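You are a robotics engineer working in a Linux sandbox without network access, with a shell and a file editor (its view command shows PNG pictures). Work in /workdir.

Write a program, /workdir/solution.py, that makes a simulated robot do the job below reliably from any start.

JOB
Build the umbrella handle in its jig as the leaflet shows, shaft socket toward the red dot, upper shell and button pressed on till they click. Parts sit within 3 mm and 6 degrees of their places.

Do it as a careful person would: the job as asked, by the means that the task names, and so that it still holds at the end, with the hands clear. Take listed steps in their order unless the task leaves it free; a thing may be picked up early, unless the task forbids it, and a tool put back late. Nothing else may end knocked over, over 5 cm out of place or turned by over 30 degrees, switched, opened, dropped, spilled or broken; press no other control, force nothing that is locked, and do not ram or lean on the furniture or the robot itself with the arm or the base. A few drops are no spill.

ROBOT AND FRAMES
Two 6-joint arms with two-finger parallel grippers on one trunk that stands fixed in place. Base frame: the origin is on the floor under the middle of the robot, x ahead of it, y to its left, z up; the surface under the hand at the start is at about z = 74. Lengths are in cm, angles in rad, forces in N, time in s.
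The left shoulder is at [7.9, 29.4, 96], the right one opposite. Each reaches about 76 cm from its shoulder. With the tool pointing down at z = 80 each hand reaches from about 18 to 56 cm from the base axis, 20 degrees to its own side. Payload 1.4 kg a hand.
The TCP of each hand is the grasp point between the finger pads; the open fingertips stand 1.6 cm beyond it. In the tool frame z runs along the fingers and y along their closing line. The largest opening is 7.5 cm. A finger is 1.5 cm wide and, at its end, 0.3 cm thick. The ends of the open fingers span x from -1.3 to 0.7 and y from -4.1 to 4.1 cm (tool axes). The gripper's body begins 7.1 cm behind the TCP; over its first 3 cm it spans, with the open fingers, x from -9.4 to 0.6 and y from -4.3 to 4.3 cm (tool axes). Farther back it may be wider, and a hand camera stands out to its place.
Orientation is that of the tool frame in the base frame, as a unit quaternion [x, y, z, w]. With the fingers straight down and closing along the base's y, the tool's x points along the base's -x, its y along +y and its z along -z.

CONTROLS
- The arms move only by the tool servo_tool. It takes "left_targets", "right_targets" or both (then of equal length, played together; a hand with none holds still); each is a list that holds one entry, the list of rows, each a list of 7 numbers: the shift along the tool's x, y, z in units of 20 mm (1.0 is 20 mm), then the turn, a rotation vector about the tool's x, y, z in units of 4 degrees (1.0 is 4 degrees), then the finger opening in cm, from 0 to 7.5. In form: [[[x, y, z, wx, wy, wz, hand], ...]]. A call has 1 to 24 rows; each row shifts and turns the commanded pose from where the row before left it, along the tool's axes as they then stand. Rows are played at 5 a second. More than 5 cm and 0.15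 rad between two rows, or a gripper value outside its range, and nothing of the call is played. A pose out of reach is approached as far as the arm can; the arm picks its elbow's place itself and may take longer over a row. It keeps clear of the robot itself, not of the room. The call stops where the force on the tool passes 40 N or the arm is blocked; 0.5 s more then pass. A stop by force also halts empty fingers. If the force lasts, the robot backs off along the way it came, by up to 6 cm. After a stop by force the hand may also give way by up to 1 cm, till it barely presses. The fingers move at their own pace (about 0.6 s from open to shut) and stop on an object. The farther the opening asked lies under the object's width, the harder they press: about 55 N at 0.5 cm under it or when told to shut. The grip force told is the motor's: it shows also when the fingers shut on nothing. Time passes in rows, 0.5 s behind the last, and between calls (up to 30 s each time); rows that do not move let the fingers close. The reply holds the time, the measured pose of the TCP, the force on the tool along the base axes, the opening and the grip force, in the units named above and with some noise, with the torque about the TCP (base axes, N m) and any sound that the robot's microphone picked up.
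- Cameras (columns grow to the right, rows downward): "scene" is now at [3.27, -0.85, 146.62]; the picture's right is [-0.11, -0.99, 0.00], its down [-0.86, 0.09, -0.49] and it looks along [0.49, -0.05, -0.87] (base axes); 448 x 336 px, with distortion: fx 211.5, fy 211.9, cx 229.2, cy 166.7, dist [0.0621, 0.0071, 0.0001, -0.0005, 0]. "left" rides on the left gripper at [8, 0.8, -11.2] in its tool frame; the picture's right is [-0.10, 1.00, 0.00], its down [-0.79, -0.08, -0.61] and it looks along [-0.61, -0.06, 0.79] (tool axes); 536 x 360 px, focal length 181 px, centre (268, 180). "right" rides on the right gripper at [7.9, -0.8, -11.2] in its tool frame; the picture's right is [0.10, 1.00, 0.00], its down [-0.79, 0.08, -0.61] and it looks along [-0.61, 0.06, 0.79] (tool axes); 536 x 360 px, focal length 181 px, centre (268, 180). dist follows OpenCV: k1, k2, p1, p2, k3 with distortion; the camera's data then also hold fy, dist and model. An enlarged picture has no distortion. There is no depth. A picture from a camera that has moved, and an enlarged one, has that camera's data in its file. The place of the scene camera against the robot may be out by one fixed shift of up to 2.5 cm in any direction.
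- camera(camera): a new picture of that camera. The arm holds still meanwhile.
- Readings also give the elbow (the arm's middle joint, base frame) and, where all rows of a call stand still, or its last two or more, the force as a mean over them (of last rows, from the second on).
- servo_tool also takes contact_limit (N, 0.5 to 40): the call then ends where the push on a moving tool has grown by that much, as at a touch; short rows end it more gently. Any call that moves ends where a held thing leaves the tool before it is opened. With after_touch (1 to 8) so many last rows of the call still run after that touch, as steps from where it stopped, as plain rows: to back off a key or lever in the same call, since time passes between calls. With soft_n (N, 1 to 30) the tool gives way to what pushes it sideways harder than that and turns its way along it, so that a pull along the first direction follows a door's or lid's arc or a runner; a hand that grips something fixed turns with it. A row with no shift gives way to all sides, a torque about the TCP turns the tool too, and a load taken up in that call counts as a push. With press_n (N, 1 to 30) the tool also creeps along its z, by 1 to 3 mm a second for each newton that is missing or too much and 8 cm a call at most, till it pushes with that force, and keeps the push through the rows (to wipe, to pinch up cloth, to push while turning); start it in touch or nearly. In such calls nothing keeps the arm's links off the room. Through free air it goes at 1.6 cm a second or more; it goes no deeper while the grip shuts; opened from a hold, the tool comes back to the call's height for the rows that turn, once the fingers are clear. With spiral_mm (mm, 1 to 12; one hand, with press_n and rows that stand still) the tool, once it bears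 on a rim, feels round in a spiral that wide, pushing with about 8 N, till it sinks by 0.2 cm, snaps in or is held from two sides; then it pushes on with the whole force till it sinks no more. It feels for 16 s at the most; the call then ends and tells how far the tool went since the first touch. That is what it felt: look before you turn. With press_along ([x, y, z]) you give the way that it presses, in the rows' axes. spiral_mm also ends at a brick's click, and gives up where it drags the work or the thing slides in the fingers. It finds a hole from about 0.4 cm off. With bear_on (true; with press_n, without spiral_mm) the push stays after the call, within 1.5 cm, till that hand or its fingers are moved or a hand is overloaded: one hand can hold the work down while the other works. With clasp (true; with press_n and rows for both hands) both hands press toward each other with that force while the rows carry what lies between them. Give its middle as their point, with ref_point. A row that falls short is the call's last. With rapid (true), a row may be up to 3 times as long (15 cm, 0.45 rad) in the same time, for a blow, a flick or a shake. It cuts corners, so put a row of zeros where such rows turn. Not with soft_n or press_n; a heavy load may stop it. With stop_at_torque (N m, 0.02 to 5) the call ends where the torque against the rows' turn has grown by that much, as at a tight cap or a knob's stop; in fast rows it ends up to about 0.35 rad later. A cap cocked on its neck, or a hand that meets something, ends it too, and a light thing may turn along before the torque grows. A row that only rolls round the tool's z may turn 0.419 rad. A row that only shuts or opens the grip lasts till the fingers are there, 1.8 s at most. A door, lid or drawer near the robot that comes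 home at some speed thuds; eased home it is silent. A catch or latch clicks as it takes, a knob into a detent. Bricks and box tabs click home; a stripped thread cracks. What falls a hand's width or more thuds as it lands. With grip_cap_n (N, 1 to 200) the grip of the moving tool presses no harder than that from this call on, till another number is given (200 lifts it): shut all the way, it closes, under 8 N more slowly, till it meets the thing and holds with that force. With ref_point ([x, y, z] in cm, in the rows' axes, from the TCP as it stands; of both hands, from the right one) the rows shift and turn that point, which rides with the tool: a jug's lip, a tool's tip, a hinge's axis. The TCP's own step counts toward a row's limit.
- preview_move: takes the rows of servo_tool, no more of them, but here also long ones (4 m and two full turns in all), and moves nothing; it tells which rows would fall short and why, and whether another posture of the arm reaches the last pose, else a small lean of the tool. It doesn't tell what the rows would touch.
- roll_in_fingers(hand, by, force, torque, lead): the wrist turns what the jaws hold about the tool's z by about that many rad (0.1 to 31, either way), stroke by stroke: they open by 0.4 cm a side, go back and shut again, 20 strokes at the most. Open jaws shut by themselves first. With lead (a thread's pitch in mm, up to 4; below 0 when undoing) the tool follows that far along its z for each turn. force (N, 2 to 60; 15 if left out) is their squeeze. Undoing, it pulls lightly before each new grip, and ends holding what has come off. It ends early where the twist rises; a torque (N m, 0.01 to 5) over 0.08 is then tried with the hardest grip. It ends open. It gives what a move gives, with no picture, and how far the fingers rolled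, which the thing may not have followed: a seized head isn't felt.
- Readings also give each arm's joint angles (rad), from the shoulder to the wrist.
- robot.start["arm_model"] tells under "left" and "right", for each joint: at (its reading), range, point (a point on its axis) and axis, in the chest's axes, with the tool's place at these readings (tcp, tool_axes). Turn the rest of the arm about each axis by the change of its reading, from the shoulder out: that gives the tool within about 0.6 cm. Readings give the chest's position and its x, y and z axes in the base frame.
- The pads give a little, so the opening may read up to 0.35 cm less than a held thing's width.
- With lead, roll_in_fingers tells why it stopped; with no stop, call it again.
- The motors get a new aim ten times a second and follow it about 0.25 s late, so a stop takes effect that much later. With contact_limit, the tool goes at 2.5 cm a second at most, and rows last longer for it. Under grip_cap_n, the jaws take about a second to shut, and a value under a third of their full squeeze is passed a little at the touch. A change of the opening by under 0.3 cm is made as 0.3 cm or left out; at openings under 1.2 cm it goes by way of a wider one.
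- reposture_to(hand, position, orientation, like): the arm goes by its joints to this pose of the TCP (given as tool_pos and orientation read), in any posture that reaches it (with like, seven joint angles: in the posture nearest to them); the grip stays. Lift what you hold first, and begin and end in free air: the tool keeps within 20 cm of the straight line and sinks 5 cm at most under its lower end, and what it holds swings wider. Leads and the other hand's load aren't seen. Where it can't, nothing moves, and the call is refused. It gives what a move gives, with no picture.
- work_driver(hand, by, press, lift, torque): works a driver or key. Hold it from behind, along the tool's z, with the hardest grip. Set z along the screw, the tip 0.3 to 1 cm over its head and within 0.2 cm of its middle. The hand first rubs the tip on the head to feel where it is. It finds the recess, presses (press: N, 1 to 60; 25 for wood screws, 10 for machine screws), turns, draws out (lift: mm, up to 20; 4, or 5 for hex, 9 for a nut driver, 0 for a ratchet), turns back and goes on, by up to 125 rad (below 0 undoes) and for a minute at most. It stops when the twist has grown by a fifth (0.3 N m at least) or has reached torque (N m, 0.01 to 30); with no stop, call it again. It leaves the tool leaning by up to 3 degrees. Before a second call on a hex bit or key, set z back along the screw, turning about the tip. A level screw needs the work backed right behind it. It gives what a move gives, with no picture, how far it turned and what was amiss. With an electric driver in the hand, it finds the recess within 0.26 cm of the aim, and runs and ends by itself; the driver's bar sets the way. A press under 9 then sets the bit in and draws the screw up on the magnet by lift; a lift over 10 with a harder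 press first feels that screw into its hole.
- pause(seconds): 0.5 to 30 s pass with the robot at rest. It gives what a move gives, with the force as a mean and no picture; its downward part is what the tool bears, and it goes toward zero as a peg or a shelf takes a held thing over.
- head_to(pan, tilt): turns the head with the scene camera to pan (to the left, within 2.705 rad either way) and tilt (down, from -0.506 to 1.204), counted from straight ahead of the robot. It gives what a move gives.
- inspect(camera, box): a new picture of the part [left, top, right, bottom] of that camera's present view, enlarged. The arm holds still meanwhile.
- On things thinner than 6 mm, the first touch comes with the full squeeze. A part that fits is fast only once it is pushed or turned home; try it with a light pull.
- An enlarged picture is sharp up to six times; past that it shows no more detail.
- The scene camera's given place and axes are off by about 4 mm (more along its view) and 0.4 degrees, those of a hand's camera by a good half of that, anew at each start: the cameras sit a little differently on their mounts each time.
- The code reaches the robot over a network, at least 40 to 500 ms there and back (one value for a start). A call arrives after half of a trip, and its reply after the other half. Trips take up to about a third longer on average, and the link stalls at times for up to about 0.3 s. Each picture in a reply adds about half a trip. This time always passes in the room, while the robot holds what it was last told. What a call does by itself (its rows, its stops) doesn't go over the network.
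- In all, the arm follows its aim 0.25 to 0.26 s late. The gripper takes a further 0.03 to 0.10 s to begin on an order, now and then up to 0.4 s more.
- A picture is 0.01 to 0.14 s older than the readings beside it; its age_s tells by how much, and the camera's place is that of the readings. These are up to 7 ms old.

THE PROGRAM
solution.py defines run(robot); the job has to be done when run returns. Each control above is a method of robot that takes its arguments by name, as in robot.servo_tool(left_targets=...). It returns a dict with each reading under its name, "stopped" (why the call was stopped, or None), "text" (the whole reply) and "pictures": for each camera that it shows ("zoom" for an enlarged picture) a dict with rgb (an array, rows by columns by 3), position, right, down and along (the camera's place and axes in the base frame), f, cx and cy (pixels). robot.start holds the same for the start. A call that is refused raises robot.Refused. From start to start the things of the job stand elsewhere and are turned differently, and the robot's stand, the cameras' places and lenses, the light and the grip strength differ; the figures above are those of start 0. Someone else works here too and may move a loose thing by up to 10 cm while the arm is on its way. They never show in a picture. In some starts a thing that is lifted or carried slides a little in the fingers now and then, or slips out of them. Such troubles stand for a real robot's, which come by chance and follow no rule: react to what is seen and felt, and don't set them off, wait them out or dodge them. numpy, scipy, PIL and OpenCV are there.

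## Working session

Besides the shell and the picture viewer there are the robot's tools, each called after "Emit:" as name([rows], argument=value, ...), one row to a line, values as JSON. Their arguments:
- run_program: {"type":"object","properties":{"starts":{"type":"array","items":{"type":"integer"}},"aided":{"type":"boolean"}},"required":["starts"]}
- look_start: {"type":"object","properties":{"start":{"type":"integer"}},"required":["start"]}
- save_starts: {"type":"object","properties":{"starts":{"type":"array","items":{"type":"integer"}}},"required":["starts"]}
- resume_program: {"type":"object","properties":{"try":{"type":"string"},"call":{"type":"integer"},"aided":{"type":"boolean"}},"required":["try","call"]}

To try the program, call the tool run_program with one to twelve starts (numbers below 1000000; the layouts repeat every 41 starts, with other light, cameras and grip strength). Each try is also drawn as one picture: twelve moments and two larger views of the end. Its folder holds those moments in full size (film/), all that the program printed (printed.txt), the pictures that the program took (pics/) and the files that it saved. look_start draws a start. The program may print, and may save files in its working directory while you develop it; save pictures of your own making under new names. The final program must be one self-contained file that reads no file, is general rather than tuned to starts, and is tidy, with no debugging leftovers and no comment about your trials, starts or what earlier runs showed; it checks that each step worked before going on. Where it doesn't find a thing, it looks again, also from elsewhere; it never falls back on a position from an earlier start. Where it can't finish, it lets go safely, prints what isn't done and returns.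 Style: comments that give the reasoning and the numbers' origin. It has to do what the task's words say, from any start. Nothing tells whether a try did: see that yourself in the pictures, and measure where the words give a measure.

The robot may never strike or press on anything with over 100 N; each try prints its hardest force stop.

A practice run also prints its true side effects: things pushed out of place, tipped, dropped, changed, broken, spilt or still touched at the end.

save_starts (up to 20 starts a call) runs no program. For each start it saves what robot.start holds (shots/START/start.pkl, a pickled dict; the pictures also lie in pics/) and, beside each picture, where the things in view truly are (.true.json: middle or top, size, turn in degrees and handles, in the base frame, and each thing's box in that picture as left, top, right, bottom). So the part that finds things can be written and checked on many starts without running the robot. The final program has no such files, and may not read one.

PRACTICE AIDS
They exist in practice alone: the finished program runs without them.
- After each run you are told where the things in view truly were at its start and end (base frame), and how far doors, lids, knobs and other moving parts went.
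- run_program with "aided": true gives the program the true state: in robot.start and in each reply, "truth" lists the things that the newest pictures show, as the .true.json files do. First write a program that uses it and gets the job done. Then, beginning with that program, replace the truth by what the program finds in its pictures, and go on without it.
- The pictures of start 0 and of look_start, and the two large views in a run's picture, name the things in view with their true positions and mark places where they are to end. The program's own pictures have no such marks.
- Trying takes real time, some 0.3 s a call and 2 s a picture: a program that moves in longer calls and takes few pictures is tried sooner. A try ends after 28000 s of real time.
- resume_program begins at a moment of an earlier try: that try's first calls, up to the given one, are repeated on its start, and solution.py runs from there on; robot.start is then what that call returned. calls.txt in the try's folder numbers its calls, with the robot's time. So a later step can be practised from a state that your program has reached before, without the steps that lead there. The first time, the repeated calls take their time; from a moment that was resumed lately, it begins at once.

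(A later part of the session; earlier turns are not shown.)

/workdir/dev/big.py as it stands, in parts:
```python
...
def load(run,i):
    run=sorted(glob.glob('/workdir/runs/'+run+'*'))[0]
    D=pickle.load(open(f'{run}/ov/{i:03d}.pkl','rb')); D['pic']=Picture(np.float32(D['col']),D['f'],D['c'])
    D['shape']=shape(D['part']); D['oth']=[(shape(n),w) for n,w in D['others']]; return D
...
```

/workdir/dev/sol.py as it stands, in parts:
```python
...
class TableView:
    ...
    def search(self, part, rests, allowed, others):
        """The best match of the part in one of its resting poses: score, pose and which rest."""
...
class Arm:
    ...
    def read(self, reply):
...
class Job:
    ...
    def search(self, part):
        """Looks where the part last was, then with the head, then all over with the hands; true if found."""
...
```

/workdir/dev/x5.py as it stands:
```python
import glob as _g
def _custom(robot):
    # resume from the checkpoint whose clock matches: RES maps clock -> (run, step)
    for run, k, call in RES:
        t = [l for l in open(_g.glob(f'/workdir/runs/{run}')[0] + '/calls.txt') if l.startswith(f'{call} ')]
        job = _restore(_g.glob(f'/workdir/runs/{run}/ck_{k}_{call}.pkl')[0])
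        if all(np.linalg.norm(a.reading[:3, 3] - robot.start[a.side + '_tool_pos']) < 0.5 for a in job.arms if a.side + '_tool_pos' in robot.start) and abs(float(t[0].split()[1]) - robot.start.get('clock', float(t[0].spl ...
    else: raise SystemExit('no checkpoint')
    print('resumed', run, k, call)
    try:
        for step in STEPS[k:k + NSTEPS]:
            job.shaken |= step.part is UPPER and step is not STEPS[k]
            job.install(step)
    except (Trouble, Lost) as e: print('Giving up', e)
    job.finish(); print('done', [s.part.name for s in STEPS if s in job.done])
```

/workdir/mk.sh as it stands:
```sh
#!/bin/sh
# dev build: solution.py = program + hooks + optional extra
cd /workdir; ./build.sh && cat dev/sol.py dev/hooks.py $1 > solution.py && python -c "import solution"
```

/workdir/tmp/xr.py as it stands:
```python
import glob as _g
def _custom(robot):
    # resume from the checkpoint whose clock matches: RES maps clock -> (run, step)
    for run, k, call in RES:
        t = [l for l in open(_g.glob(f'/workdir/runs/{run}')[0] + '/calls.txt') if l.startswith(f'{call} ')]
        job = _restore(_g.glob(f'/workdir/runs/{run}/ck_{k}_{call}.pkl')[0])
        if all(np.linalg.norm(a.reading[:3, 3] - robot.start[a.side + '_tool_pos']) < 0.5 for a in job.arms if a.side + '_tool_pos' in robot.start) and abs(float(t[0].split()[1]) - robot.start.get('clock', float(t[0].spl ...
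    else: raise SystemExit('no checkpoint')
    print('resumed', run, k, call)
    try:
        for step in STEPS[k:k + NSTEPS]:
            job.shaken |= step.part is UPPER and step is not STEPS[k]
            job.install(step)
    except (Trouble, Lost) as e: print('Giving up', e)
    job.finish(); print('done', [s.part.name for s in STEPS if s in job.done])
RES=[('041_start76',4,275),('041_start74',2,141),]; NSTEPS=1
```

```bash
cd /workdir; sed -n 1,300p src/80_job.py
```

```text
# ----------------------------------------------------------------------------
# The job
# ----------------------------------------------------------------------------

GRIP_FORCE = 40
# Push fits go home under 6 to 30 N; the robot stops a move at 40.
PRESS_FORCE = 32
# Where to aim when a part has come to rest on a rim: along and across the
# camera's line of sight, which is the less certain way, about the play apart.
PECKS = [(0, 0), (0.1, 0), (-0.1, 0), (0.2, 0), (-0.2, 0), (0, 0.1), (0, -0.1)]
# A part sits if it is this near to its seat: cm sideways, cm up, rad. The job allows
# 0.3 cm and 6 degrees; a part that is caught on a rib is 0.7 cm up or leans by over 10.
SITS = np.array([0.25, 0.3, np.radians(5)])
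ATTEMPTS = 15


class Job:
    def __init__(self, robot):
        self.room = Room(robot)
        self.arms, self.things = self.room.arms, self.room.things
        self.planner = Planner(self.room)
        # shaken: a hand has been at the jig since the shell was last found in its place.
        self.done, self.shaken = set(), False
        # The views that the present step's searches have used; a new search should differ.
        self.views = []

    # ---- Finding the things

    def survey(self):
        room = self.room
        unsure = [arm for arm in self.arms if not room.calibrate(arm)]
        for arm in self.arms:
            room.park(arm)
        # There is another background behind the fingers now.
        for arm in unsure:
            room.calibrate(arm)
        room.find_jig()
        room.find_leaflet()
        for part in (LOWER, UPPER, BUTTON, EYE, BLOCK, CATCH, SOCKET, SPRING):
            room.find(room.scene, room.overview, part)
        room.chart()
        for arm in self.arms:
            self.learn_errors(arm)
        room.chart()
        # A part that has not been seen could be run over.
        for step in STEPS:
            if not self.things[step.part].seen:
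                self.search(step.part)

    def misses_jig(self, arm, distance, elevations, used):
        """Takes the arm's camera to a new view of the jig; true if it fails to show where it is expected."""
        room, jig = self.room, self.things[JIG]
        return room.go_and_see([arm], jig.pose[:3, 3], distance, elevations, used) and not room.look(arm.camera, jig)

    def learn_errors(self, arm):
        """Three views of the jig tell the errors of an arm's joints, and the head's; each has two tries."""
        used = []
        for distance, elevations in ((30, (60, 75)), (25, (55, 70)), (23, (45, 60))):
            if self.misses_jig(arm, distance, elevations, used):
                self.misses_jig(arm, distance, elevations, used)

    def confirm(self, thing):
        """Whether a find shows from another side too; a shadow or a false pose does not."""
        room = self.room
        arm = room.go_and_see(self.arms, apply(thing.pose, thing.part.middle), 19, (55, 70, 85), self.views)
        if arm:
            if thing.parent is self.things[JIG]:
                room.look(arm.camera, thing.parent)
            thing.loosen(np.repeat((0.15, 0.05), 3))
            thing.seen = room.look(arm.camera, thing, 0.68)
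        return thing.seen

    def scan(self, part, place):
        """Searches the table within 10 cm of a place with a hand's camera, or the jig if the place is JIG."""
        room, thing, jig = self.room, self.things[part], self.things[JIG]
        if place is JIG:
            arm = room.go_and_see(self.arms, jig.pose[:3, 3], 20, (65, 75, 88), self.views)
            found = arm and room.look(arm.camera, jig) and room.find_on_jig(
                arm.camera, room.snap(arm.camera, apply(jig.pose, JIG.corners), 2), part)
        else:
            target = np.r_[place[:2], room.level]
            arm = room.go_and_see(self.arms, target, 24, (45, 60, 75, 88), self.views)
            found = arm and room.find(
                arm.camera, room.snap(arm.camera, target + np.c_[circle(0, 0, 10, 8), np.zeros(8)], 1), part, True)
        return bool(found) and self.confirm(thing)

    def search(self, part):
        """Looks where the part last was, then with the head, then all over with the hands; true if found."""
        room, thing, jig = self.room, self.things[part], self.things[JIG].pose
        last = thing.pose[:3, 3] if thing.parent else jig[:3, 3]
        near = [JIG, last, JIG, last, JIG] if JIG.depth(apply(inverse(jig), [last]))[0] < 9 and self.shaken else [last]
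        if thing.parent and any(self.scan(part, place) for place in near):
            return True
        for arm in self.arms:
            room.park(arm)
        room.take_overview()
        # From that far a letter on a box can pass for a small part, so the head only gives a hint.
        hints = [thing.pose[:3, 3]] if room.find(room.scene, room.overview, part, True, 0.5) else []
        thing.seen = False
        # Places 13 cm apart; those that the head does not see well come first.
        grid = TableView.GRID[40::65, ::65].reshape(-1, 2)
        grid = grid[TableView.lookup(room.inland, grid) > -4]
        grid = grid[np.argsort(np.linalg.norm(grid - last[:2], axis=1) + 3 * TableView.lookup(room.free, grid))]
        return any(self.scan(part, place) for place in 2 * [*hints, last, JIG, *grid])

    # ---- Checking

    def sight(self, arm, thing, least):
        """Measures a part on the table, which the hand may have brushed."""
        if not self.room.look(arm.camera, thing, least):
            thing.loosen(np.repeat((0.25, 0.05), 3))
            thing.seen = self.room.look(arm.camera, thing, 0.7)
            if not thing.seen:
                raise Trouble(f'the {thing.part.name} is not where it was')

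    def check_hold(self, arm, picture=None):
        """Measures how the part sits in the fingers; it may have slid since the last look."""
        room, thing = self.room, arm.held
        if arm.gap < arm.hold.width - 0.6:
            raise Trouble(f'the {thing.part.name} has left the fingers')
        for doubt, least in ((0.01 if picture else 0.03, 0.68), (0.15, 0.68), (0.3, 0.6)):
            thing.loosen(np.repeat((doubt, 0.7 * doubt), 3))
            if room.observe(arm.camera, picture, thing, least) if picture else room.look(arm.camera, thing, least):
                return
        raise Trouble(f'the {thing.part.name} does not show in the fingers')

    def watch(self, arm, step):
        """Measures what the step's part goes onto, and the part itself if it is held.

        Returns the picture, or None if what it goes onto does not show.
        """
        room, shows = self.room, True
        points = np.vstack([apply(self.things[part].pose, part.corners) for part in (step.part, LOWER)])
        picture = room.snap(arm.camera, points, 0.4)
        base = self.things[step.base]
        if step.part is UPPER:
            # It hides the lower shell, and the jig round them tells as much.
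            room.observe(arm.camera, picture, self.things[JIG], 0.5)
            room.observe(arm.camera, picture, base, 0.5)
        elif not room.observe(arm.camera, picture, base, 0.5):
            base.loosen(np.repeat((0.15, 0.02), 3))
            shows = room.look(arm.camera, base, 0.55)
        if arm.held:
            self.check_hold(arm, picture)
        return picture if shows else None

    def misfit(self, step):
        """How far the part is off its seat, in shares of what is allowed."""
        part, off = step.part, inverse(self.room.seat_of(step)) @ self.things[step.part].pose
        miss = apply(off, part.middle) - part.middle
        angle = tilt_of(off)
        if part.turns:
            angle = np.linalg.norm(rot_vector((off @ repeats_of(part))[:, :3, :3]), axis=1).min()
        return np.max(np.array([np.linalg.norm(miss[:2]), abs(miss[2]), angle]) / SITS)

    def check_seat(self, step, arm):
        """Whether a part that should be in its seat is: seen from where the hand is, then from two more sides."""
        room, thing, used = self.room, self.things[step.part], []
        seat = step.seat @ min(repeats_of(step.part), key=lambda repeat: np.linalg.norm(
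            (room.seat_of(step) @ repeat - thing.pose)[:3, :3]))
        found, pictures = False, 0
        for view in range(3):
            if view or arm is None:
                arm = room.go_and_see(self.arms, room.seat_of(step)[:3, 3], 19, (55, 70, 85), used) or arm
            if arm is None:
                break
            room.look(arm.camera, self.things[JIG])
            picture = self.watch(arm, step)
            if not picture:
                continue
            pictures += 1
            for spread in ((0.08, 0.08, 0.15, 0.04, 0.04, 0.04), (0.25, 0.25, 0.45, 0.2, 0.2, 0.2)):
                if found:
                    thing.loosen(np.multiply(spread, 0.4))
                else:
                    thing.restart(self.things[step.base], seat, spread)
                if room.observe(arm.camera, picture, thing, 0.68):
                    found = True
                    break
            if found and self.misfit(step) < 1:
                return True
        if not pictures:
            raise Trouble(f'the {step.base.name} does not show in its place')
        thing.seen = found
        return False

    # ---- Taking and letting go

    def pick(self, thing, hold):
        room, arm, name = self.room, hold.arm, thing.part.name

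        def goal(back=0.0):
            return thing.pose @ shift(*back * hold.back) @ hold.hand

        room.park(room.other(arm))
        room.travel(arm, goal(4.0))
        arm.grip(hold.width + hold.spare)
        room.let_slide(thing, 0.2, 0.05)
        self.sight(arm, thing, 0.65)
        if room.is_reversed(arm.camera, thing):
            raise Trouble(f'the {name} lies the other way round')
        arm.move(goal(2.0), pace=0.5)
        self.sight(arm, thing, 0.65)
        arm.move(goal(0.2), pace=0.5)
        for _ in range(5):
            self.sight(arm, thing, 0.55)
            miss = (goal() - arm.pose)[:3, 3]
            if np.all(np.abs(miss) < (0.13, 0.13, 0.08)):
                break
            if (arm.reading - arm.aim)[2, 3] > 1:
                raise Trouble(f'the fingers are held up over the {name}')
            arm.glide(shift(*0.8 * miss) @ arm.aim)
        arm.grip(max(hold.width - 1.0, 0), grip_cap_n=GRIP_FORCE)
        if not -0.4 < arm.gap - hold.width < (0.2 if hold.grip else 0.9):
            room.let_slide(thing, 0.4, 0.2)
            raise Trouble(f'the fingers did not close on the {name}')
        thing.hand_over(arm)
        arm.held, arm.hold = thing, hold
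        # The jaws have drawn it to their middle and may have turned it.
        thing.local = shift(y=-apply(thing.local, hold.centre)[1]) @ thing.local
        thing.loosen(np.repeat((0.05, 0.03) if hold.grip else (0.15, 0.15), 3))
        arm.rise(1.5)
        self.check_hold(arm)

    def let_go(self, arm):
        """Opens the fingers as wide as there is room for, and lifts the hand off."""
        openings = np.minimum(arm.gap + np.array([RELEASE_SPARE, 1.1, PICK_SPARE]), arm.OPEN)
        gaps = self.room.clearance(arm, np.tile(arm.joints, (3, 1)), openings, mind_other=False)
        arm.grip(openings[np.flatnonzero(gaps >= min(gaps[0], 0.15))[-1]])
        if arm.gap < arm.opening - 0.15:
            # The tips bear on the shell's walls from inside, and would lift it.
            arm.grip(arm.gap - 0.3)
        if arm.held:
            arm.held.hand_over(self.room.table)
        arm.held = None
        arm.rise(3.0)

    def set_down(self, step, arm, onward):
        """Puts the held part on bare table, where one of the onward holds can take it."""
        room, thing = self.room, arm.held

        def goal(height):
            hand = inverse(thing.local)
            return raised(spot, height) @ least_lean(step.part, hand, arm.hold.width)[0] @ hand

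        cost, spot = self.planner.best_stop(step, arm.hold, inverse(thing.local), onward)
        if np.isinf(cost):
            raise Trouble(f'no place to set the {step.part.name} down')
        room.travel(arm, goal(1.8))
        thing.loosen(np.repeat((0.1, 0.1), 3))
        room.look(arm.camera, thing)
        arm.move(goal(0.8), pace=0.5)
        bottom = goal(-0.3)
        self.lower(arm, lambda: bottom, 0.6)
        spot[:2, 3] = thing.pose[:2, 3]
        self.let_go(arm)
        room.lay_down(thing, spot, 0.3)
        thing.seen = room.look(arm.camera, thing, 0.65)

    def draw_near(self, thing, arm, hand, way):
        """Drags a part over the table with the shut fingertips."""
        room, on_part = self.room, inverse(thing.pose) @ hand
        room.park(room.other(arm))
        room.travel(arm, raised(hand, 3.0))
        arm.grip(3.0)
        room.let_slide(thing, 0.2, 0.05)
        self.sight(arm, thing, 0.65)
        arm.grip(0, grip_cap_n=GRIP_FORCE)
        arm.move(raised(thing.pose @ on_part, 1.0), pace=0.5)
        self.lower(arm, lambda: raised(thing.pose @ on_part, -0.7), 0.7, lambda: room.look(arm.camera, thing))
        start = arm.pose
        # The arm sags less as it draws in, so the aim sinks to keep up the push.
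        arm.glide(shift(*way[:2], -0.3) @ arm.aim, pace=0.3)
        room.lay_down(thing, shift(*(arm.pose - start)[:2, 3]) @ thing.pose, 0.8)
        arm.rise(3.0)
        arm.grip(4.0)
        thing.seen = room.look(arm.camera, thing, 0.65)

    # ---- Putting in

    def seating(self, step, arm):
        """The part's turn and the height to let go at that suit how it sits in the fingers."""
        thing, hold = arm.held, arm.hold
        options = list(itertools.product(repeats_of(step.part), (0, 0.1, 0.2, 0.3)))
        hands = np.array([self.room.seat_of(step) @ shift(z=hold.grip.lift + more) @ repeat @ inverse(thing.local)
                          for repeat, more in options])
        costs = self.planner.rate(arm, hands, hold.width + RELEASE_SPARE, [thing])
        # A second choice should not turn the hand round over the shell.
        costs += [10 * more for _, more in options] + 0.2 * np.linalg.norm(hands[:, :3, 0] - arm.pose[:3, 0], axis=1)
        if np.isinf(costs.min()):
            raise Trouble(f'the {step.part.name} sits too badly in the fingers')
        repeat, more = options[costs.argmin()]
        return repeat, hold.grip.lift + more

    def place(self, step, arm):
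        room, thing = self.room, arm.held

        def goal(height):
            return shift(*aside) @ room.seat_of(step) @ shift(z=height) @ repeat @ inverse(thing.local)
```

```bash
cd /workdir; sed -n 301,560p src/80_job.py
```

```text
        aside = error = np.zeros(3)
        for _ in range(3):
            # If the part has slid on the way, the hand has to stand otherwise.
            repeat, lift = self.seating(step, arm)
            if np.linalg.norm(between(arm.pose, goal(step.entry + 1.6)) * np.repeat((1, 10), 3)) < 1.5:
                break
            room.travel(arm, goal(step.entry + 1.6))
            self.check_hold(arm)
        room.look(arm.camera, self.things[JIG])
        sight = unit((thing.pose - arm.camera.pose)[:3, 3])
        axes = turn(z=np.arctan2(sight[1], sight[0]))[:3, :2]
        for peck in [PECKS[0]] * step.one_rim + PECKS:
            aside = error + axes @ peck
            if step.base is not JIG:
                room.let_slide(self.things[LOWER], 0.05, 0.01)
            # Lower down, the hand's shade may hide the shell; from here it has to show.
            if not self.watch(arm, step):
                raise Trouble(f'the {step.base.name} does not show in its place')
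            arm.move(goal(step.entry + 0.7), pace=0.4)
            left = self.lower(arm, lambda: goal(lift), step.entry - lift, lambda: self.watch(arm, step))
            # Where there is but one rim, the height of the touch tells the error along the line of sight.
            surprise = np.clip(lift + left - step.entry, -0.35, 0.35) * step.one_rim
            if left and abs(surprise) > 0.07:
                error = error + sight * surprise / sight[2]
            elif left and self.sweep(arm, axes):
                left = self.lower(arm, lambda: goal(lift), np.inf)
            self.watch(arm, step)
            if arm.snapped or (not left and np.linalg.norm((goal(lift) - arm.pose)[:2, 3]) < 0.5):
                if step.base is JIG:
                    # The shell's rounded foot can perch 1 mm up on an end stop; rubbed, it slides off.
                    self.lower(arm, lambda: goal(-0.6), np.inf)
                    self.sweep(arm, axes)
                return
            arm.rise(max(0, step.entry + 1.2 - (arm.pose - goal(0))[2, 3]))
            self.check_hold(arm)
        raise Trouble(f'the {step.part.name} does not go in')

    def lower(self, arm, goal, entry, watch=None):
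        """Lowers the hand onto goal() in short steps; returns how far over it it is held up, or 0.

        From entry cm over the goal on, the part may touch what it has to pass.
        """
        lags, waits = [], 0
        for _ in range(30):
            if watch and (arm.pose - goal())[2, 3] > entry - 0.2:
                watch()
            miss, twist = (goal() - arm.pose)[:3, 3], rot_vector(arm.pose[:3, :3].T @ goal()[:3, :3])
            above, lag = -miss[2] - entry, (arm.reading - arm.aim)[:3, 3]
            if miss[2] > -0.08:
                return 0.0
            # In free air the hand trails its aim by up to 4 mm; each one more is a push of 0.5 N.
            if above > 0.4 or not lags:
                lags.append(np.clip(lag[2], 0, 0.4))
            if lag[2] > np.median(lags) + (1.2 if above > 0.4 else 0.6 if above > -0.35 else 0.9):
                break
            aside = 0.6 * miss[:2]
            # Against a wall the aim would run away, and the part would bind.
            aside[(np.abs(lag[:2]) > 0.5) & (aside * lag[:2] < 0)] = 0
            waiting = 0 < above < 0.45 and np.linalg.norm(miss[:2]) > 0.08 and waits < 4
            waits += waiting
            down = 0.0 if waiting else min(0.22 if above > -0.35 else 0.3, 0.05 - miss[2])
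            arm.glide(shift(*aside, -down) @ arm.aim @ turn(*0.4 * twist * (above > 0)), rest=2)
        return -miss[2] * (miss[2] < -0.25)

    @staticmethod
    def sweep(arm, axes):
        """Rubs the part lightly over the rim that it rests on; true if it sinks in.

        The aim swings by up to 7 mm, of which the soft arm passes on about half.
        """
        height, middle = arm.reading[2, 3], raised(arm.aim, 0.35)
        for size in (0.45, 0.7):
            angles = np.arange(1, 19) * 2 * np.pi / 9
            asides = size * np.c_[np.sin(angles), 0.6 * np.sin(1.5 * angles)] @ axes.T
            arm.play([shift(*aside) @ middle for aside in asides] + [middle] * 2)
            if arm.reading[2, 3] < height - 0.2:
                return True
        return False

    @staticmethod
    def press(arm, force):
        """Pushes down, by 2 N more each time, till a snap is heard or up to force; then eases off."""
        start, joints = arm.reading, arm.joints[None]
        for push in np.arange(2, 1.4 * force, 2):
            moved, aim = (arm.reading - start)[:3, 3], arm.chain.bearing_down(joints, push)[0]
            # A snap takes 0.2 cm and the arm bends by 0.025 cm a newton; more means that the fingers slide.
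            sliding = np.linalg.norm(moved[:2]) > 0.45 or -moved[2] > 0.6 + 0.025 * push
            if arm.snapped or sliding or np.linalg.norm((aim - arm.reading)[:3, 3]) > Chain.MOST_LAG:
                break
            if arm.glide(aim, pace=0.4)[arm.side + '_mean force'][2] > force:
                break
        arm.glide(start, pace=0.6)

    def push_home(self, step):
        """Presses on a part that lies loosely in its place with the shut fingers; true if it clicks."""
        room, thing = self.room, self.things[step.part]
        corners = step.part.corners
        top = corners[corners[:, 2] > step.part.high[2] - 0.1].mean(0)
        hands = np.array([Grip(top[0], 0, top[2], 0).hand(yaw, pitch)
                          for yaw in np.radians(np.arange(0, 360, 15)) for pitch in PITCHES])
        # The more upright the fingers, the less they slide.
        costs = np.array([self.planner.rate(arm, thing.pose @ hands, 0, [thing], True) + 8 * hands[:, 2, 2]
                          for arm in self.arms])
        if np.isinf(costs.min()):
            raise Trouble(f'no way to press on the {step.part.name}')
        arm, hand = self.arms[costs.min(1).argmin()], hands[costs.min(0).argmin()]
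        room.park(room.other(arm))
        room.travel(arm, raised(thing.pose @ hand, 2.5))
        room.look(arm.camera, self.things[JIG])
        arm.grip(0, grip_cap_n=GRIP_FORCE)
        arm.move(raised(thing.pose @ hand, 0.9), pace=0.4)
        self.lower(arm, lambda: raised(thing.pose @ hand, -0.8), 0.8, lambda: room.look(arm.camera, self.things[JIG]))
        # A part that only has to slide in gets a light push.
        self.press(arm, PRESS_FORCE if step.clicks else 5)
        arm.rise(2.5)
        arm.grip(4.0)
        return arm.snapped if step.clicks else self.check_seat(step, arm)

    # ---- The steps

    def advance(self, step):
        """Does the next thing that brings the part toward its seat; true once it is there."""
        thing = self.things[step.part]
        lost = not thing.seen
        if lost and not self.search(step.part):
            raise Lost(f'the {step.part.name} is nowhere in sight')
        if self.shaken and step.base is LOWER and not (step.part is UPPER and self.misfit(step) < 8):
            self.review(STEPS[:STEPS.index(step) if step.part is UPPER else 1])
        self.shaken = False
        if step.part in REVERSIBLE and thing.pose[:3, 2] @ (-0.7, 0, 1) < 0:
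            # Its upper side is then the one that a hand reaches more easily.
            thing.turn_over(shift(*step.part.middle) @ turn(x=np.pi) @ shift(*-step.part.middle))
        if lost and self.misfit(step) < 4:
            return self.settle(step, None)
        hold, onward = self.planner.plan(step)
        drag = self.planner.needs_drag(thing, hold) and self.planner.drag(thing)
        if drag:
            self.draw_near(thing, *drag)
            return False
        if hold is None:
            thing.seen = False
            raise Trouble(f'no way to take the {step.part.name} to its place')
        arm = hold.arm
        self.pick(thing, hold)
        if onward:
            self.set_down(step, arm, onward)
            return False
        self.shaken = True
        self.place(step, arm)
        if step.clicks:
            self.press(arm, step.clicks)
        self.let_go(arm)
        if not self.settle(step, arm):
            raise Trouble(f'the {step.part.name} does not sit')
        self.shaken = False
        return True

    def has_clicked(self, step):
        return step.clicks and any(arm.snapped for arm in self.arms)

    def settle(self, step, arm):
        """Checks a part that lies in or near its seat, and pushes it home if that is all it lacks."""
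        sits = self.check_seat(step, arm)
        if self.has_clicked(step) or (sits and not step.clicks):
            return True
        return self.things[step.part].seen and self.misfit(step) < 2.2 and self.push_home(step)

    def recover(self, step):
        """After a mishap: gets the hands clear, and sets down what one of them still holds."""
        for arm in self.arms:
            thing = arm.held
            if thing:
                # A stop halts the fingers; only when they have shut again does their gap tell.
                arm.glide(arm.aim, rest=5)
            if thing and arm.gap < arm.hold.width - 0.6:
                thing.hand_over(self.room.table)
                arm.held, thing.seen = None, False
            elif arm.snapped if thing else arm.gap > arm.opening + 0.3:
                # A part that has clicked home would take the whole handle up with it.
                self.let_go(arm)
            if arm.pose[2, 3] < self.room.level + 8:
                arm.rise(2.5)
            if arm.held:
                self.set_down(step, arm, self.planner.best_few(self.planner.seating_holds(step)))

    def recheck_arms(self):
        """A mishap may come of a false picture that has spoiled an arm's errors; the jig, being fixed, tells."""
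        for arm in [arm for arm in self.arms if not self.room.is_parked(arm)]:
            if all(self.misses_jig(arm, 25, (55, 70), self.views) for _ in range(2)):
                arm.forget()
                self.learn_errors(arm)

    def install(self, step):
        troubled, self.planner.mishaps, self.views = False, [], []
        for arm in self.arms:
            arm.snapped = False
        for _ in range(ATTEMPTS):
            try:
                if troubled:
                    self.recover(step)
                    self.recheck_arms()
                troubled = False
                if self.has_clicked(step) or self.advance(step):
                    self.done.add(step)
                    return
            except Trouble as trouble:
                print(f'{step.part.name}: {trouble}')
                troubled = True
                self.planner.mishaps.append({arm: arm.pose for arm in self.arms})
        raise Lost(f'the {step.part.name} would not go into its place')

    def build(self):
        try:
            self.survey()
        except Trouble as trouble:
            print(f'looking round: {trouble}')
            self.survey()
        for step in STEPS:
            # The upper shell will hide all else, so that gets a last look first.
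            self.shaken |= step.part is UPPER
            self.install(step)

    def review(self, steps):
        """Looks over the parts of these steps, and puts back any that has shifted."""
        arm = self.room.go_and_see(self.arms, self.things[LOWER].pose[:3, 3], 19, (70, 85), [])
        for step in steps:
            # The catch hides the spring, but sits at its height only on top of it.
            if step.part is not SPRING and not self.check_seat(step, arm):
                self.done.discard(step)
                self.install(step)
                arm = None

    def finish(self):
        """Leaves the hands empty and clear."""
        for arm in self.arms:
            try:
                if arm.held:
                    self.recover(next(step for step in STEPS if step.part is arm.held.part))
            except Trouble:
                # With nowhere better to go, the part is let down where it is till it touches.
                bottom = raised(arm.pose, self.room.level - arm.pose[2, 3])
                self.lower(arm, lambda: bottom, 0)
                self.let_go(arm)
        for arm in self.arms:
            self.room.park(arm)


def run(robot):
    job = Job(robot)
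    for stage in (job.build, job.finish):
        try:
            stage()
        except Exception as trouble:
            # Whatever has ended the work, the hands still have to be emptied and cleared.
            print(f'Giving up: {trouble}')
    missing = [step.part.name for step in STEPS if step not in job.done]
    print('Not in place: ' + ', '.join(missing) if missing else 'The handle is built.')
```

```bash
cd /workdir; cp -r src bak/src_11; ls shots | head -50 | tr '\n' ' '; ls shots/0 shots/0/pics; python - <<'P'
import json,glob
t=json.load(open(glob.glob('shots/0/pics/*scene.true.json')[0]))
print(json.dumps(t)[:3500])
P
cat sm.sh res.sh; cat dev/hooks.py
```

```text
0 1 10 11 12 13 14 15 16 17 18 19 2 20 21 22 23 24 25 26 27 28 29 3 30 31 32 33 34 35 36 37 38 39 4 5 6 7 8 9 shots/0:
pics
start.pkl

shots/0/pics:
000_left.json
000_left.png
000_left.true.json
000_right.json
000_right.png
000_right.true.json
000_scene.json
000_scene.png
000_scene.true.json
{"time_s": 0.0, "things": [{"name": "blue lower shell", "centre": [39.1, 14.7, 75.2], "size": [9.2, 3.8, 2.4], "yaw": -83.0, "tilt": 0, "foot_top_z": [74.0, 76.4], "box": [160, 176, 187, 191]}, {"name": "cream shaft socket", "centre": [57.9, -17.4, 75.0], "size": [3.4, 2.0, 2.0], "yaw": -81.0, "tilt": 0, "foot_top_z": [74.0, 76.0], "box": [246, 133, 255, 140]}, {"name": "steel spring", "centre": [32.9, 13.7, 74.4], "size": [1.1, 1.1, 0.9], "yaw": 82.0, "tilt": 0, "foot_top_z": [74.0, 74.9]}, {"name": "white catch", "centre": [40.3, 4.7, 74.5], "size": [2.6, 1.4, 1.0], "yaw": 95.0, "tilt": 0, "foot_top_z": [74.0, 75.0], "box": [197, 176, 204, 181]}, {"name": "yellow lock block", "centre": [41.3, -6.4, 74.8], "size": [1.2, 1.8, 1.7], "yaw": -122.0, "tilt": 0, "foot_top_z": [74.0, 75.7], "box": [227, 170, 232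, 176]}, {"name": "black strap eye", "centre": [48.1, -6.3, 74.5], "size": [3.2, 1.8, 1.0], "yaw": 150.0, "tilt": 0, "foot_top_z": [74.0, 75.0], "box": [224, 155, 230, 163]}, {"name": "blue upper shell", "centre": [38.1, -15.7, 75.0], "size": [9.2, 3.8, 2.0], "yaw": 112.0, "tilt": 0, "foot_top_z": [74.0, 76.0], "box": [243, 169, 267, 188]}, {"name": "red button", "centre": [31.6, 1.4, 74.6], "size": [1.8, 1.8, 1.2], "yaw": -105.0, "tilt": 0, "foot_top_z": [74.0, 75.2], "box": [208, 197, 213, 202]}, {"name": "small brown carton left bottom flap", "centre": [39.0, -51.5, 74.9], "handles": [[35.6, -54.2, 75.0]], "moves": "turns", "axis": [0.0, -1.0, 0.03], "pivot": [43.3, -51.5, 74.9], "now": 0.0, "shut_open": [90.0, 0.0], "box": [322, 155, 375, 180]}, {"name": "blue parts box", "centre": [38.0, -31.0, 76.0], "size": [11.0, 5.2, 4.0], "yaw": -86.0, "tilt": 0, "foot_top_z": [74.0, 78.0], "box": [278, 163, 314, 184]}, {"name": "small brown carton front bottom flap", "centre": [38.6, -55.0, 74.2], "handles": [[35.2, -51.1, 74.2]], "moves": "turns", "axis": [0.0, 1.0, 0.0], "pivot": [43.0, -55.0, 74.2], "now": 0.0, "shut_open": [90.0, 0.0], "box": [322, 162, 393, 181]}, {"name": "small brown carton left wall", "centre": [48.0, -51.5, 74.9], "moves": "turns", "axis": [-1.0, 0.0, 0.0], "pivot": [48.0, -60.0, 75.0], "now": 2.0, "shut_open": [90.0, 0.0], "box": [313, 136, 365, 160]}, {"name": "yellow parts box", "centre": [48.0, -31.0, 76.0], "size": [11.0, 5.2, 4.0], "yaw": -93.0, "tilt": 0, "foot_top_z": [74.0, 78.0], "box": [273, 142, 306, 160]}, {"name": "small brown carton back bottom flap", "centre": [38.6, -72.0, 75.2], "handles": [[35.2, -75.9, 75.2]], "moves": "turns", "axis": [0.0, -1.0, 0.0], "pivot": [43.0, -72.0, 75.2], "now": 0.0, "shut_open": [90.0, 0.0], "box": [371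, 150, 437, 176]}, {"name": "small brown carton left top flap", "centre": [57.0, -51.5, 74.9], "handles": [[60.5, -51.5, 74.9]], "moves": "turns", "axis": [0.0, 1.0, -0.03], "pivot": [52.7, -51.5, 74.9], "now": 0.0, "shut_open": [90.0, 0.0], "box": [308, 120, 355, 140]}, {"name": "small brown carton front top flap", "centre": [57.4, -55.0, 74.2], "handles": [[60.9, -55.0, 74.2]], "moves": "turns", "axis": [0.0, -1.0, 0.0], "pivot": [53.1, -55.0, 74.2], "now": 0.0, "shut_open": [90.0, 0.0], "box": [308, 121, 355, 141]}]}
#!/bin/sh
# sm.sh RUN : one line per notable event
for d in /workdir/runs/$1*; do echo "== $(basename $d)"; grep -E 'TROUBLE in (pick|place|set_down|check_seat|search|push_home|draw_near|review|survey|travel)|>> (set_down|draw_near|push_home|search)|<< lower [^0]|<< lower 0\.[1-9]|sweep|check_seat False|STOP|thud|CHECKPOINT|snap' $d/log.txt | sed -E 's/^\[ *([0-9]+) +([0-9]+)\.[0-9]\] */\1 /; s/CHECKPOINT ([0-9]+) .*/|\1|/; s/<< |>> |TROUBLE in //g; s/servo_tool (l|r)[a-z]* \{\} +\[.heard: ([a-z]+).*F \[[^,]*,[^,]*, ([-0-9]+).*/\2@\3N/' | cut -c1-110 | tr '\n' ';' | sed -E 's/;([0-9]+) \|/\n\1 |/g'; echo; done
#!/bin/sh
# res.sh NSTEPS run:step ... : dev build that resumes from checkpoints; prints the calls to resume at
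cd /workdir; n=$1; shift; R=""
for a in "$@"; do run=${a%%:*}; k=${a##*:}; f=$(ls runs/$run/ck_${k}_*.pkl | sort -t_ -k4 -n | head -1); c=${f##*_}; c=${c%.pkl}; R="$R('$run',$k,$c),"; echo "$run call $c"; done
(cat dev/x5.py; echo "RES=[$R]; NSTEPS=$n"; [ -f dev/xx.py ] && cat dev/xx.py) > tmp/xr.py; ./mk.sh tmp/xr.py

# ======================= DEBUG HOOKS (development only) =======================
import sys as _sys, time as _time, traceback as _tb, pickle as _pk, os as _os
np.set_printoptions(precision=3, suppress=True, linewidth=220)
_LOG = open('log.txt', 'w')
_S = dict(n=0, calls=0, clock=0.0, truth={}, reply=None, img=0)
_os.makedirs('ov', exist_ok=True)
def _log(*a):
    print(f"[{_S['calls']:4d} {_S['clock']:7.1f}]", *a, file=_LOG); _LOG.flush()
class _Proxy:
    def __init__(s, r): s._r = r; s.start = r.start; s.Refused = r.Refused
    def __getattr__(s, name):
        f = getattr(s._r, name)
        def g(**k):
            rep = f(**k); _S['calls'] += 1; _S['reply'] = rep
            _S['clock'] = rep.get('clock', _S['clock'])
            if rep.get('truth'):
                tr = rep['truth']
                _S['truth'].update(tr if isinstance(tr, dict) else {t['name']: t for t in tr})
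            if name != 'inspect':
                opt = {a: b for a, b in k.items() if 'targets' not in a}
                side = 'left' if 'left_targets' in k else 'right'
                extra = [l for l in rep['text'].splitlines() if any(w in l.lower() for w in ('sound', 'click', 'thud', 'stop', 'short', 'slid', 'left the', 'heard', 'crack'))]
                if opt or rep['stopped'] or extra or _S.get('verbose'):
                    _log('   ', name, side, opt, 'STOP' if rep['stopped'] else '', rep['stopped'] or '', extra, 'pos', rep.get(side + '_tool_pos'), 'F', rep.get(side + '_mean force', rep.get(side + '_ft_force')), 'gap', rep.get(side + '_finger_gap'), rep.get(side + '_gripper_force'))
            return rep
        return g
def _bgr(pic, g=180): return np.ascontiguousarray(np.clip(pic.colours * np.array([1.05, 1, .82]) * g, 0, 255).astype(np.uint8)[:, :, ::-1])
def _crop(pic, shape, T, T0, others=(), size=360, txt='', pad=1.35):
    c = pic.project(apply(T, shape.middle)); r = pad * shape.radius * pic.f / T[2, 3] + 6; s = size / (2 * r)
    A = np.array([[s, 0, size / 2 - s * c[0]], [0, s, size / 2 - s * c[1]]]); im = cv2.warpAffine(_bgr(pic), A, (size, size), flags=cv2.INTER_CUBIC)
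    e = Edges(pic, shape, T, others)
    for (u, v), o in zip(e.pixels * s + A[:, 2], e.outline): cv2.circle(im, (int(round(u)), int(round(v))), 1 if size > 500 else 0, (0, 255, 0) if o else (255, 0, 255), -1)
    for i, t in enumerate(txt.split('\n')): cv2.putText(im, t, (2, 12 + 14 * i), 0, 0.42, (0, 255, 255), 1)
    return im
def _truth(part):
    for n, t in _S['truth'].items():
        if part.name in n: return t
def _terr(thing):
    t = _truth(thing.part)
    if not t: return ''
    c = apply(thing.pose, thing.part.corners); m = (c.min(0) + c.max(0)) / 2
    return f"est-true {m - t['centre']}"
_search_near = search_near
def search_near(picture, part, expected, covariance, slack, others=()):
    fit = _search_near(picture, part, expected, covariance, slack, others); _S['fit'] = (fit, expected, covariance + slack, others); return fit
_observe = Room.observe
def _obs(self, camera, picture, thing, *a, **k):
    _S['fit'] = None
    good = _observe(self, camera, picture, thing, *a, **k)
    if _S['fit'] is None:
        _log('observe', camera.name, thing.part.name, 'no picture'); return good
    fit, exp, cov, others = _S['fit']; off = between(exp, fit.pose); _S['img'] += 1
    m = off @ np.linalg.solve(cov, off)
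    _log(f"#{_S['img']:03d} {camera.name:5s} {thing.part.name:12s} {'ok ' if good else 'BAD'} sup {fit.support:.2f} col {fit.colour:.2f} share {fit.share:.2f} chi {m:5.1f} d {fit.pose[2,3]:.0f} off {off[:3]} {np.degrees(off[3:]).round(1)}", _terr(thing) if _S.get('terr') else '')
    name = f"ov/{_S['img']:03d}"
    cv2.imwrite(name + '.jpg', _crop(picture, thing.part, fit.pose, exp, others, txt=f"#{_S['img']} {camera.name} {thing.part.name} {'ok' if good else 'BAD'}\nsup {fit.support:.2f} col {fit.colour:.2f} chi {m:.0f}"), [1, 92])
    names = {id(v): k for k, v in globals().items() if isinstance(v, Shape)}; names.update({id(v): k for k, v in FINGERS.items()})
    _pk.dump(dict(col=np.float16(picture.colours), f=picture.f, c=picture.centre, part=names[id(thing.part)], exp=exp, cov=cov, fit=fit.pose, cam=camera.pose, camname=camera.name, good=good,
                  others=[(names[id(s)], w) for s, w in others], truth=dict(_S['truth'])), open(name + '.pkl', 'wb'))
    return good
Room.observe = _obs
_watch = Job.watch
def _wt(self, arm, step):
    r = _watch(self, arm, step); T = inverse(self.room.seat_of(step)) @ self.things[step.part].pose
    _log('   watch rel', T[:3, 3], np.degrees(rot_vector(T[:3, :3])).round(1)); return r
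Job.watch = _wt
def _wrap(cls, name, show=lambda *a, **k: ''):
    f = getattr(cls, name, None)
    if f is None: return
    def g(*a, **k):
        _log('>>', name, show(*a, **k)); t0 = _time.process_time()
        try: r = f(*a, **k)
        except Trouble as e:
            _log('<< TROUBLE in', name, e); raise
        except Lost: raise
        except Exception:
            if name == 'build': _log(_tb.format_exc())
            raise
        if isinstance(r, (bool, np.bool_)): _log('<<', name, r)
        return r
    setattr(cls, name, g)
def _desc(*a, **k):
    out = []
    for x in a[1:]:
        if isinstance(x, Step): out.append(x.part.name)
        elif isinstance(x, Part): out.append(x.name)
        elif isinstance(x, Thing): out.append(x.part.name)
        elif isinstance(x, Arm): out.append(x.side)
        elif isinstance(x, Camera): out.append(x.name)
        elif isinstance(x, Hold): out.append(f'{x.arm.side} w{x.width} {"grip" if x.grip else "LOOSE"} pitch {np.degrees(np.arctan2(-x.hand[2,0],-x.hand[2,2])):.0f} cost {x.cost:.1f}')
        elif isinstance(x, np.ndarray) and x.shape == (4, 4): out.append(str(x[:3, 3].round(1)))
    return ' '.join(out)
for _c, _ns in ((Room, 'calibrate travel find find_on_jig take_overview is_reversed'), (Planner, 'plan'), (Job, ' '.join(n for n in vars(Job) if not n.startswith('_') and not n.startswith('rate') and n not in ('seat_of', 'steer', 'watch', 'sweep', 'press', 'seating', 'check_hold', 'misfit', 'sight', 'lower', 'advance', 'settle', 'has_clicked') and callable(getattr(Job, n))))):
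    for _n in _ns.split(): _wrap(_c, _n, _desc)
_misfit = Job.misfit
def _mf(self, step):
    r = _misfit(self, step); T = inverse(self.room.seat_of(step)) @ self.things[step.part].pose
    _log('   misfit', step.part.name, round(r, 2), T[:3, 3], np.degrees(rot_vector(T[:3, :3])).round(1)); return r
Job.misfit = _mf
_lower = Job.lower
def _lw(self, *a, **k):
    r = _lower(self, *a, **k); _log('<< lower', round(r, 2)); return r
Job.lower = _lw
_sweep = Job.sweep
def _sw(arm, sight):
    z = arm.reading[2, 3]; r = _sweep(arm, sight); _log('   sweep', r, round(arm.reading[2, 3] - z, 2)); return r
Job.sweep = staticmethod(_sw)
_glide = Arm.glide
def _gl(self, aim, *a, **k):
    r = _glide(self, aim, *a, **k); rep = _S['reply']
    d = (self.reading - self.aim)[:3, 3]; job = _S.get('job'); rel = ''
    if self.held and job:
        st = [s for s in STEPS if s.part is self.held.part][0]; T = inverse(job.room.seat_of(st)) @ self.held.pose
        if np.linalg.norm(T[:3, 3]) < 6: rel = f'rel {T[:3,3]} {np.degrees(rot_vector(T[:3,:3])).round(1)}'
    _log(' gl', self.side[0], self.pose[:3, 3].round(2), 'r-a', d.round(2), 'dq', np.int32((self.joints - self.chain.solve(self.aim[None], self.joints)[0][0]) * 1e3), 'F', rep.get(self.side + '_mean force'), 'gap', self.gap, rel)
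    return r
Arm.glide = _gl
_grip = Arm.grip
def _gr(self, opening, **k):
    a = self.reading; r = _grip(self, opening, **k); _log(' grip', round(opening, 2), 'gap', self.gap, 'moved', (self.reading - a)[:3, 3]); return r
Arm.grip = _gr
_fit_part = fit_part
def fit_part(*a, **k):
    f = _fit_part(*a, **k)
    if _sys._getframe(1).f_code.co_name == '<genexpr>' and _sys._getframe(2).f_code.co_name == 'is_reversed': _log('   way', a[1].name, round(f.support, 2))
    return f
_init = Job.__init__
def _ini(self, *a): _init(self, *a); _S['job'] = self
Job.__init__ = _ini
JIG_SOLID = JIG.solid
def _named():
    d = {k: v for k, v in globals().items() if isinstance(v, (Shape, type)) and not k.startswith('_') and k != 'Rotation'}
    d.update({f'F{k}': v for k, v in FINGERS.items()}); d.update({f'S{i}': v for i, v in enumerate(STEPS)})
    d.update({f'G{i}_{j}': g for i, v in enumerate(STEPS) for j, g in enumerate(v.grips)})
    d['robot'] = _S['proxy']; return d
def _checkpoint(job, tag):
    ids = {id(v): k for k, v in _named().items()}
    class P(_pk.Pickler):
        def persistent_id(s, o): return ids.get(id(o))
    if job.room.overview is not None: job.room.overview.cache = {}
    with open(f"ck_{tag}_{_S['calls']}.pkl", 'wb') as f: P(f).dump((job, _S['calls'], _S['img']))
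    _log('CHECKPOINT', tag, _S['calls'])
def _restore(path):
    d = _named()
    class U(_pk.Unpickler):
        def persistent_load(s, k): return d[k]
    job, _S["calls"], _S["img"] = U(open(path, "rb")).load(); _S["job"] = job; job.planner.mishaps = []
    job.views = []
    for a in job.arms: a.chain.low[2] = 0.3; a.aim_known = getattr(a, "aim_known", True); a.snapped = False
    return job
_install = Job.install
def _inst(self, step):
    _checkpoint(self, STEPS.index(step)); return _install(self, step)
Job.install = _inst
_run = run
def run(robot):
    t0 = _time.time()
    _S['proxy'] = _Proxy(robot)
    try: globals().get('_custom', _run)(_S['proxy'])
    except Exception as e:
        _log(_tb.format_exc()); print('EXC', repr(e)[:200])
    print('calls', _S['calls'], 'clock', round(_S['clock']), 'real', round(_time.time() - t0), 'cpu', round(_time.process_time()))
```

```bash
cd /workdir; python - <<'P'
import json,glob,numpy as np,collections
names=collections.Counter()
for s in range(40):
    T={}
    for f in glob.glob(f'shots/{s}/pics/*.true.json'):
        for t in json.load(open(f))['things']: T[t['name']]=t
    for n in T: names[n]+=1
    if s in (0,1,5,23):
        print(s,[(n,t['centre'],t.get('size'),t.get('yaw')) for n,t in T.items() if 'carton' not in n or 'leaf' in n])
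print(names)
P
grep -h -i leaflet runs/044_start0/*.txt | head -5 | cut -c1-400; ls runs/044_start0
```

```text
0 [('blue lower shell', [39.1, 14.7, 75.2], [9.2, 3.8, 2.4], -83.0), ('cream shaft socket', [57.9, -17.4, 75.0], [3.4, 2.0, 2.0], -81.0), ('steel spring', [32.9, 13.7, 74.4], [1.1, 1.1, 0.9], 82.0), ('white catch', [40.3, 4.7, 74.5], [2.6, 1.4, 1.0], 95.0), ('yellow lock block', [41.3, -6.4, 74.8], [1.2, 1.8, 1.7], -122.0), ('black strap eye', [48.1, -6.3, 74.5], [3.2, 1.8, 1.0], 150.0), ('blue upper shell', [38.1, -15.7, 75.0], [9.2, 3.8, 2.0], 112.0), ('red button', [31.6, 1.4, 74.6], [1.8, 1.8, 1.2], -105.0), ('blue parts box', [38.0, -31.0, 76.0], [11.0, 5.2, 4.0], -86.0), ('yellow parts box', [48.0, -31.0, 76.0], [11.0, 5.2, 4.0], -93.0)]
1 [('blue lower shell', [39.1, -4.7, 75.2], [9.2, 3.8, 2.4], 174.0), ('cream shaft socket', [38.0, 8.9, 75.0], [3.4, 2.0, 2.0], 22.0), ('white catch', [44.3, -17.9, 74.5], [2.6, 1.4, 1.0], 17.0), ('yellow lock block', [52.4, -12.6, 74.8], [1.2, 1.8, 1.7], -56.0), ('black strap eye', [31.4, 6.6, 74.5], [3.2, 1.8, 1.0], 139.0), ('blue upper shell', [54.1, -21.6, 75.0], [9.2, 3.8, 2.0], 130.0), ('red button', [66.2, -19.0, 74.6], [1.8, 1.8, 1.2], 34.0), ('blue parts box', [66.5, -33.9, 76.0], [11.0, 5.2, 4.0], -41.0), ('leaflet', [66.4, 12.4, 87.3], [42.0, 19.3, 26.5], -43.0), ('yellow parts box', [73.5, -26.9, 76.0], [11.0, 5.2, 4.0], -48.0)]
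5 [('blue lower shell', [27.2, 8.5, 75.2], [9.2, 3.8, 2.4], 47.0), ('cream shaft socket', [42.8, 22.5, 75.0], [3.4, 2.0, 2.0], 38.0), ('white catch', [37.3, -6.2, 74.5], [2.6, 1.4, 1.0], -54.0), ('yellow lock block', [64.5, 0.9, 74.8], [1.2, 1.8, 1.7], 29.0), ('black strap eye', [38.2, 2.3, 74.5], [3.2, 1.8, 1.0], -40.0), ('blue upper shell', [51.4, -7.7, 75.0], [9.2, 3.8, 2.0], 103.0), ('red button', [29.0, 18.2, 74.6], [1.8, 1.8, 1.2], 170.0), ('blue parts box', [62.9, -30.4, 76.0], [11.0, 5.2, 4.0], -41.0), ('yellow parts box', [70.0, -23.3, 76.0], [11.0, 5.2, 4.0], -48.0), ('leaflet', [67.7, 20.1, 87.3], [42.0, 19.3, 26.5], -44.0)]
23 [('blue lower shell', [40.0, 24.5, 75.2], [9.2, 3.8, 2.4], -118.0), ('cream shaft socket', [35.8, 12.5, 75.0], [3.4, 2.0, 2.0], -48.0), ('white catch', [41.1, 3.5, 74.5], [2.6, 1.4, 1.0], 99.0), ('yellow lock block', [60.7, -2.3, 74.8], [1.2, 1.8, 1.7], 108.0), ('black strap eye', [46.2, 1.7, 74.5], [3.2, 1.8, 1.0], -57.0), ('blue upper shell', [49.1, -4.4, 75.0], [9.2, 3.8, 2.0], -144.0), ('red button', [52.2, 20.4, 74.6], [1.8, 1.8, 1.2], 121.0), ('leaflet', [66.6, 25.3, 87.3], [42.0, 19.3, 26.5], -45.0), ('blue parts box', [66.5, -26.9, 76.0], [11.0, 5.2, 4.0], -41.0)]
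Counter({'blue lower shell': 40, 'cream shaft socket': 40, 'black strap eye': 40, 'blue upper shell': 40, 'white catch': 39, 'yellow lock block': 39, 'red button': 39, 'leaflet': 35, 'blue parts box': 26, 'steel spring': 16, 'yellow parts box': 11, 'green parts box': 6, 'small brown carton left bottom flap': 3, 'small brown carton left wall': 3, 'small brown carton left top flap': 3, 'light switch rocker': 3, 'small brown carton front bottom flap': 2, 'small brown carton back bottom flap': 2, 'small brown carton': 2, 'small brown carton front top flap': 1})
[  27    27.5] #001 scene leaflet      ok  sup 1.00 col 1.00 share 0.62 chi   1.6 d 91 off [-3.562 -2.263 -0.117] [-0.5  0.1  1. ] 
calls.txt
ck_0_47.pkl
ck_1_141.pkl
ck_2_230.pkl
ck_3_400.pkl
ck_4_624.pkl
film
film.png
log.txt
ov
pics
printed.txt
solution.py
```

View /workdir/start0/pics/000_scene.png

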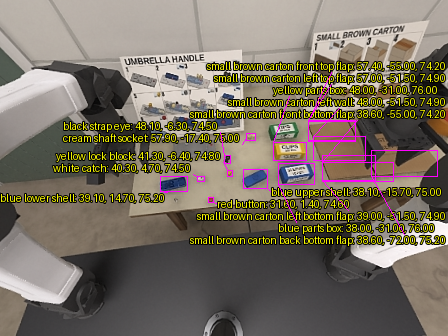

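```bash
cd /workdir; python - <<'P'
import glob,re
for d in sorted(glob.glob('runs/0[34][0-9]_*')):
    if d<'runs/036': continue
    try: L=open(d+'/log.txt').read().splitlines()
    except: continue
    part=None; out=[]
    for i,l in enumerate(L):
        m=re.search(r'>> place (\w+)',l)
        if m: part=m.group(1)
        if '>> let_go' in l or '>> pick' in l: part=None
        if '<< lower 0.0' in l and part in('spring','catch'):
            g=[x for x in L[max(0,i-6):i] if ' gl ' in x]
            if g:
                ra=re.search(r'r-a \[([^\]]*)\]',g[-1]).group(1).split(); rel=re.search(r'rel \[([^\]]*)\]',g[-1])
                out.append(f"{part[0]} lag{ra[2]} z{rel.group(1).split()[2][:4] if rel else '?'}")
    print(d[5:],out)
P
```

```text
036_start44 ['s lag0.1 z1.19', 'c lag0.29 z0.24']
036_start45 ['s lag-0.08 z1.16', 'c lag0.56 z0.27']
036_start47 ['s lag-0.14 z1.4', 'c lag0.37 z0.25']
036_start49 ['s lag0.15 z1.18', 'c lag0.34 z0.29']
036_start50 ['s lag0.09 z1.20', 'c lag0.53 z0.38']
036_start51 ['s lag0.17 z1.26', 'c lag0.44 z0.31']
036_start53 ['s lag0.08 z1.26', 'c lag0.13 z0.39']
036_start54 ['s lag0.27 z1.19', 'c lag0.33 z0.27']
036_start55 ['s lag0.1 z1.29', 'c lag0.3 z0.19']
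036_start56 ['s lag0.24 z1.07', 'c lag0.25 z0.27']
037_start45 []
038_start54 []
039_start42 ['s lag0.14 z1.09', 'c lag0.17 z0.29']
039_start43 ['s lag0.54 z0.84', 'c lag0.41 z0.11']
039_start46 ['s lag0.13 z1.2', 'c lag0.21 z0.31']
039_start59 ['s lag0.03 z1.19', 'c lag0.28 z0.29']
039_start60 ['s lag0.47 z1.31', 'c lag0.35 z0.29']
039_start62 ['s lag0.34 z1.12', 'c lag0.3 z0.25']
039_start63 ['s lag0.03 z1.29', 'c lag0.19 z0.14']
039_start64 []
039_start65 ['s lag0.26 z1.14', 'c lag0.65 z0.24']
039_start67 ['s lag0.3 z1.24', 'c lag0.26 z0.26']
040_start43 ['s lag0.64 z1.27', 'c lag0.54 z0.33']
041_start64 ['s lag0.39 z1.15', 'c lag0.32 z0.31']
041_start68 ['s lag0.27 z0.98', 'c lag0.42 z0.3']
041_start69 ['s lag0.64 z1.30', 'c lag0.73 z0.20']
041_start70 ['s lag0.19 z1.27', 'c lag0.12 z0.29']
041_start72 ['s lag0.34 z0.89', 'c lag0.3 z0.25']
041_start73 ['s lag0.22 z1.21', 'c lag0.37 z0.32']
041_start74 []
041_start75 ['s lag0.1 z1.26', 'c lag0.6 z0.20']
041_start76 []
041_start79 ['s lag-0.46 z0.88', 'c lag-0.03 z0.26']
042_start76 ['s lag0.64 z1.97']
043_start74 []
044_start0 ['s lag1.34 z1.48']
044_start11 []
044_start7 ['s lag0.34 z1.18', 'c lag0.45 z0.29']
```

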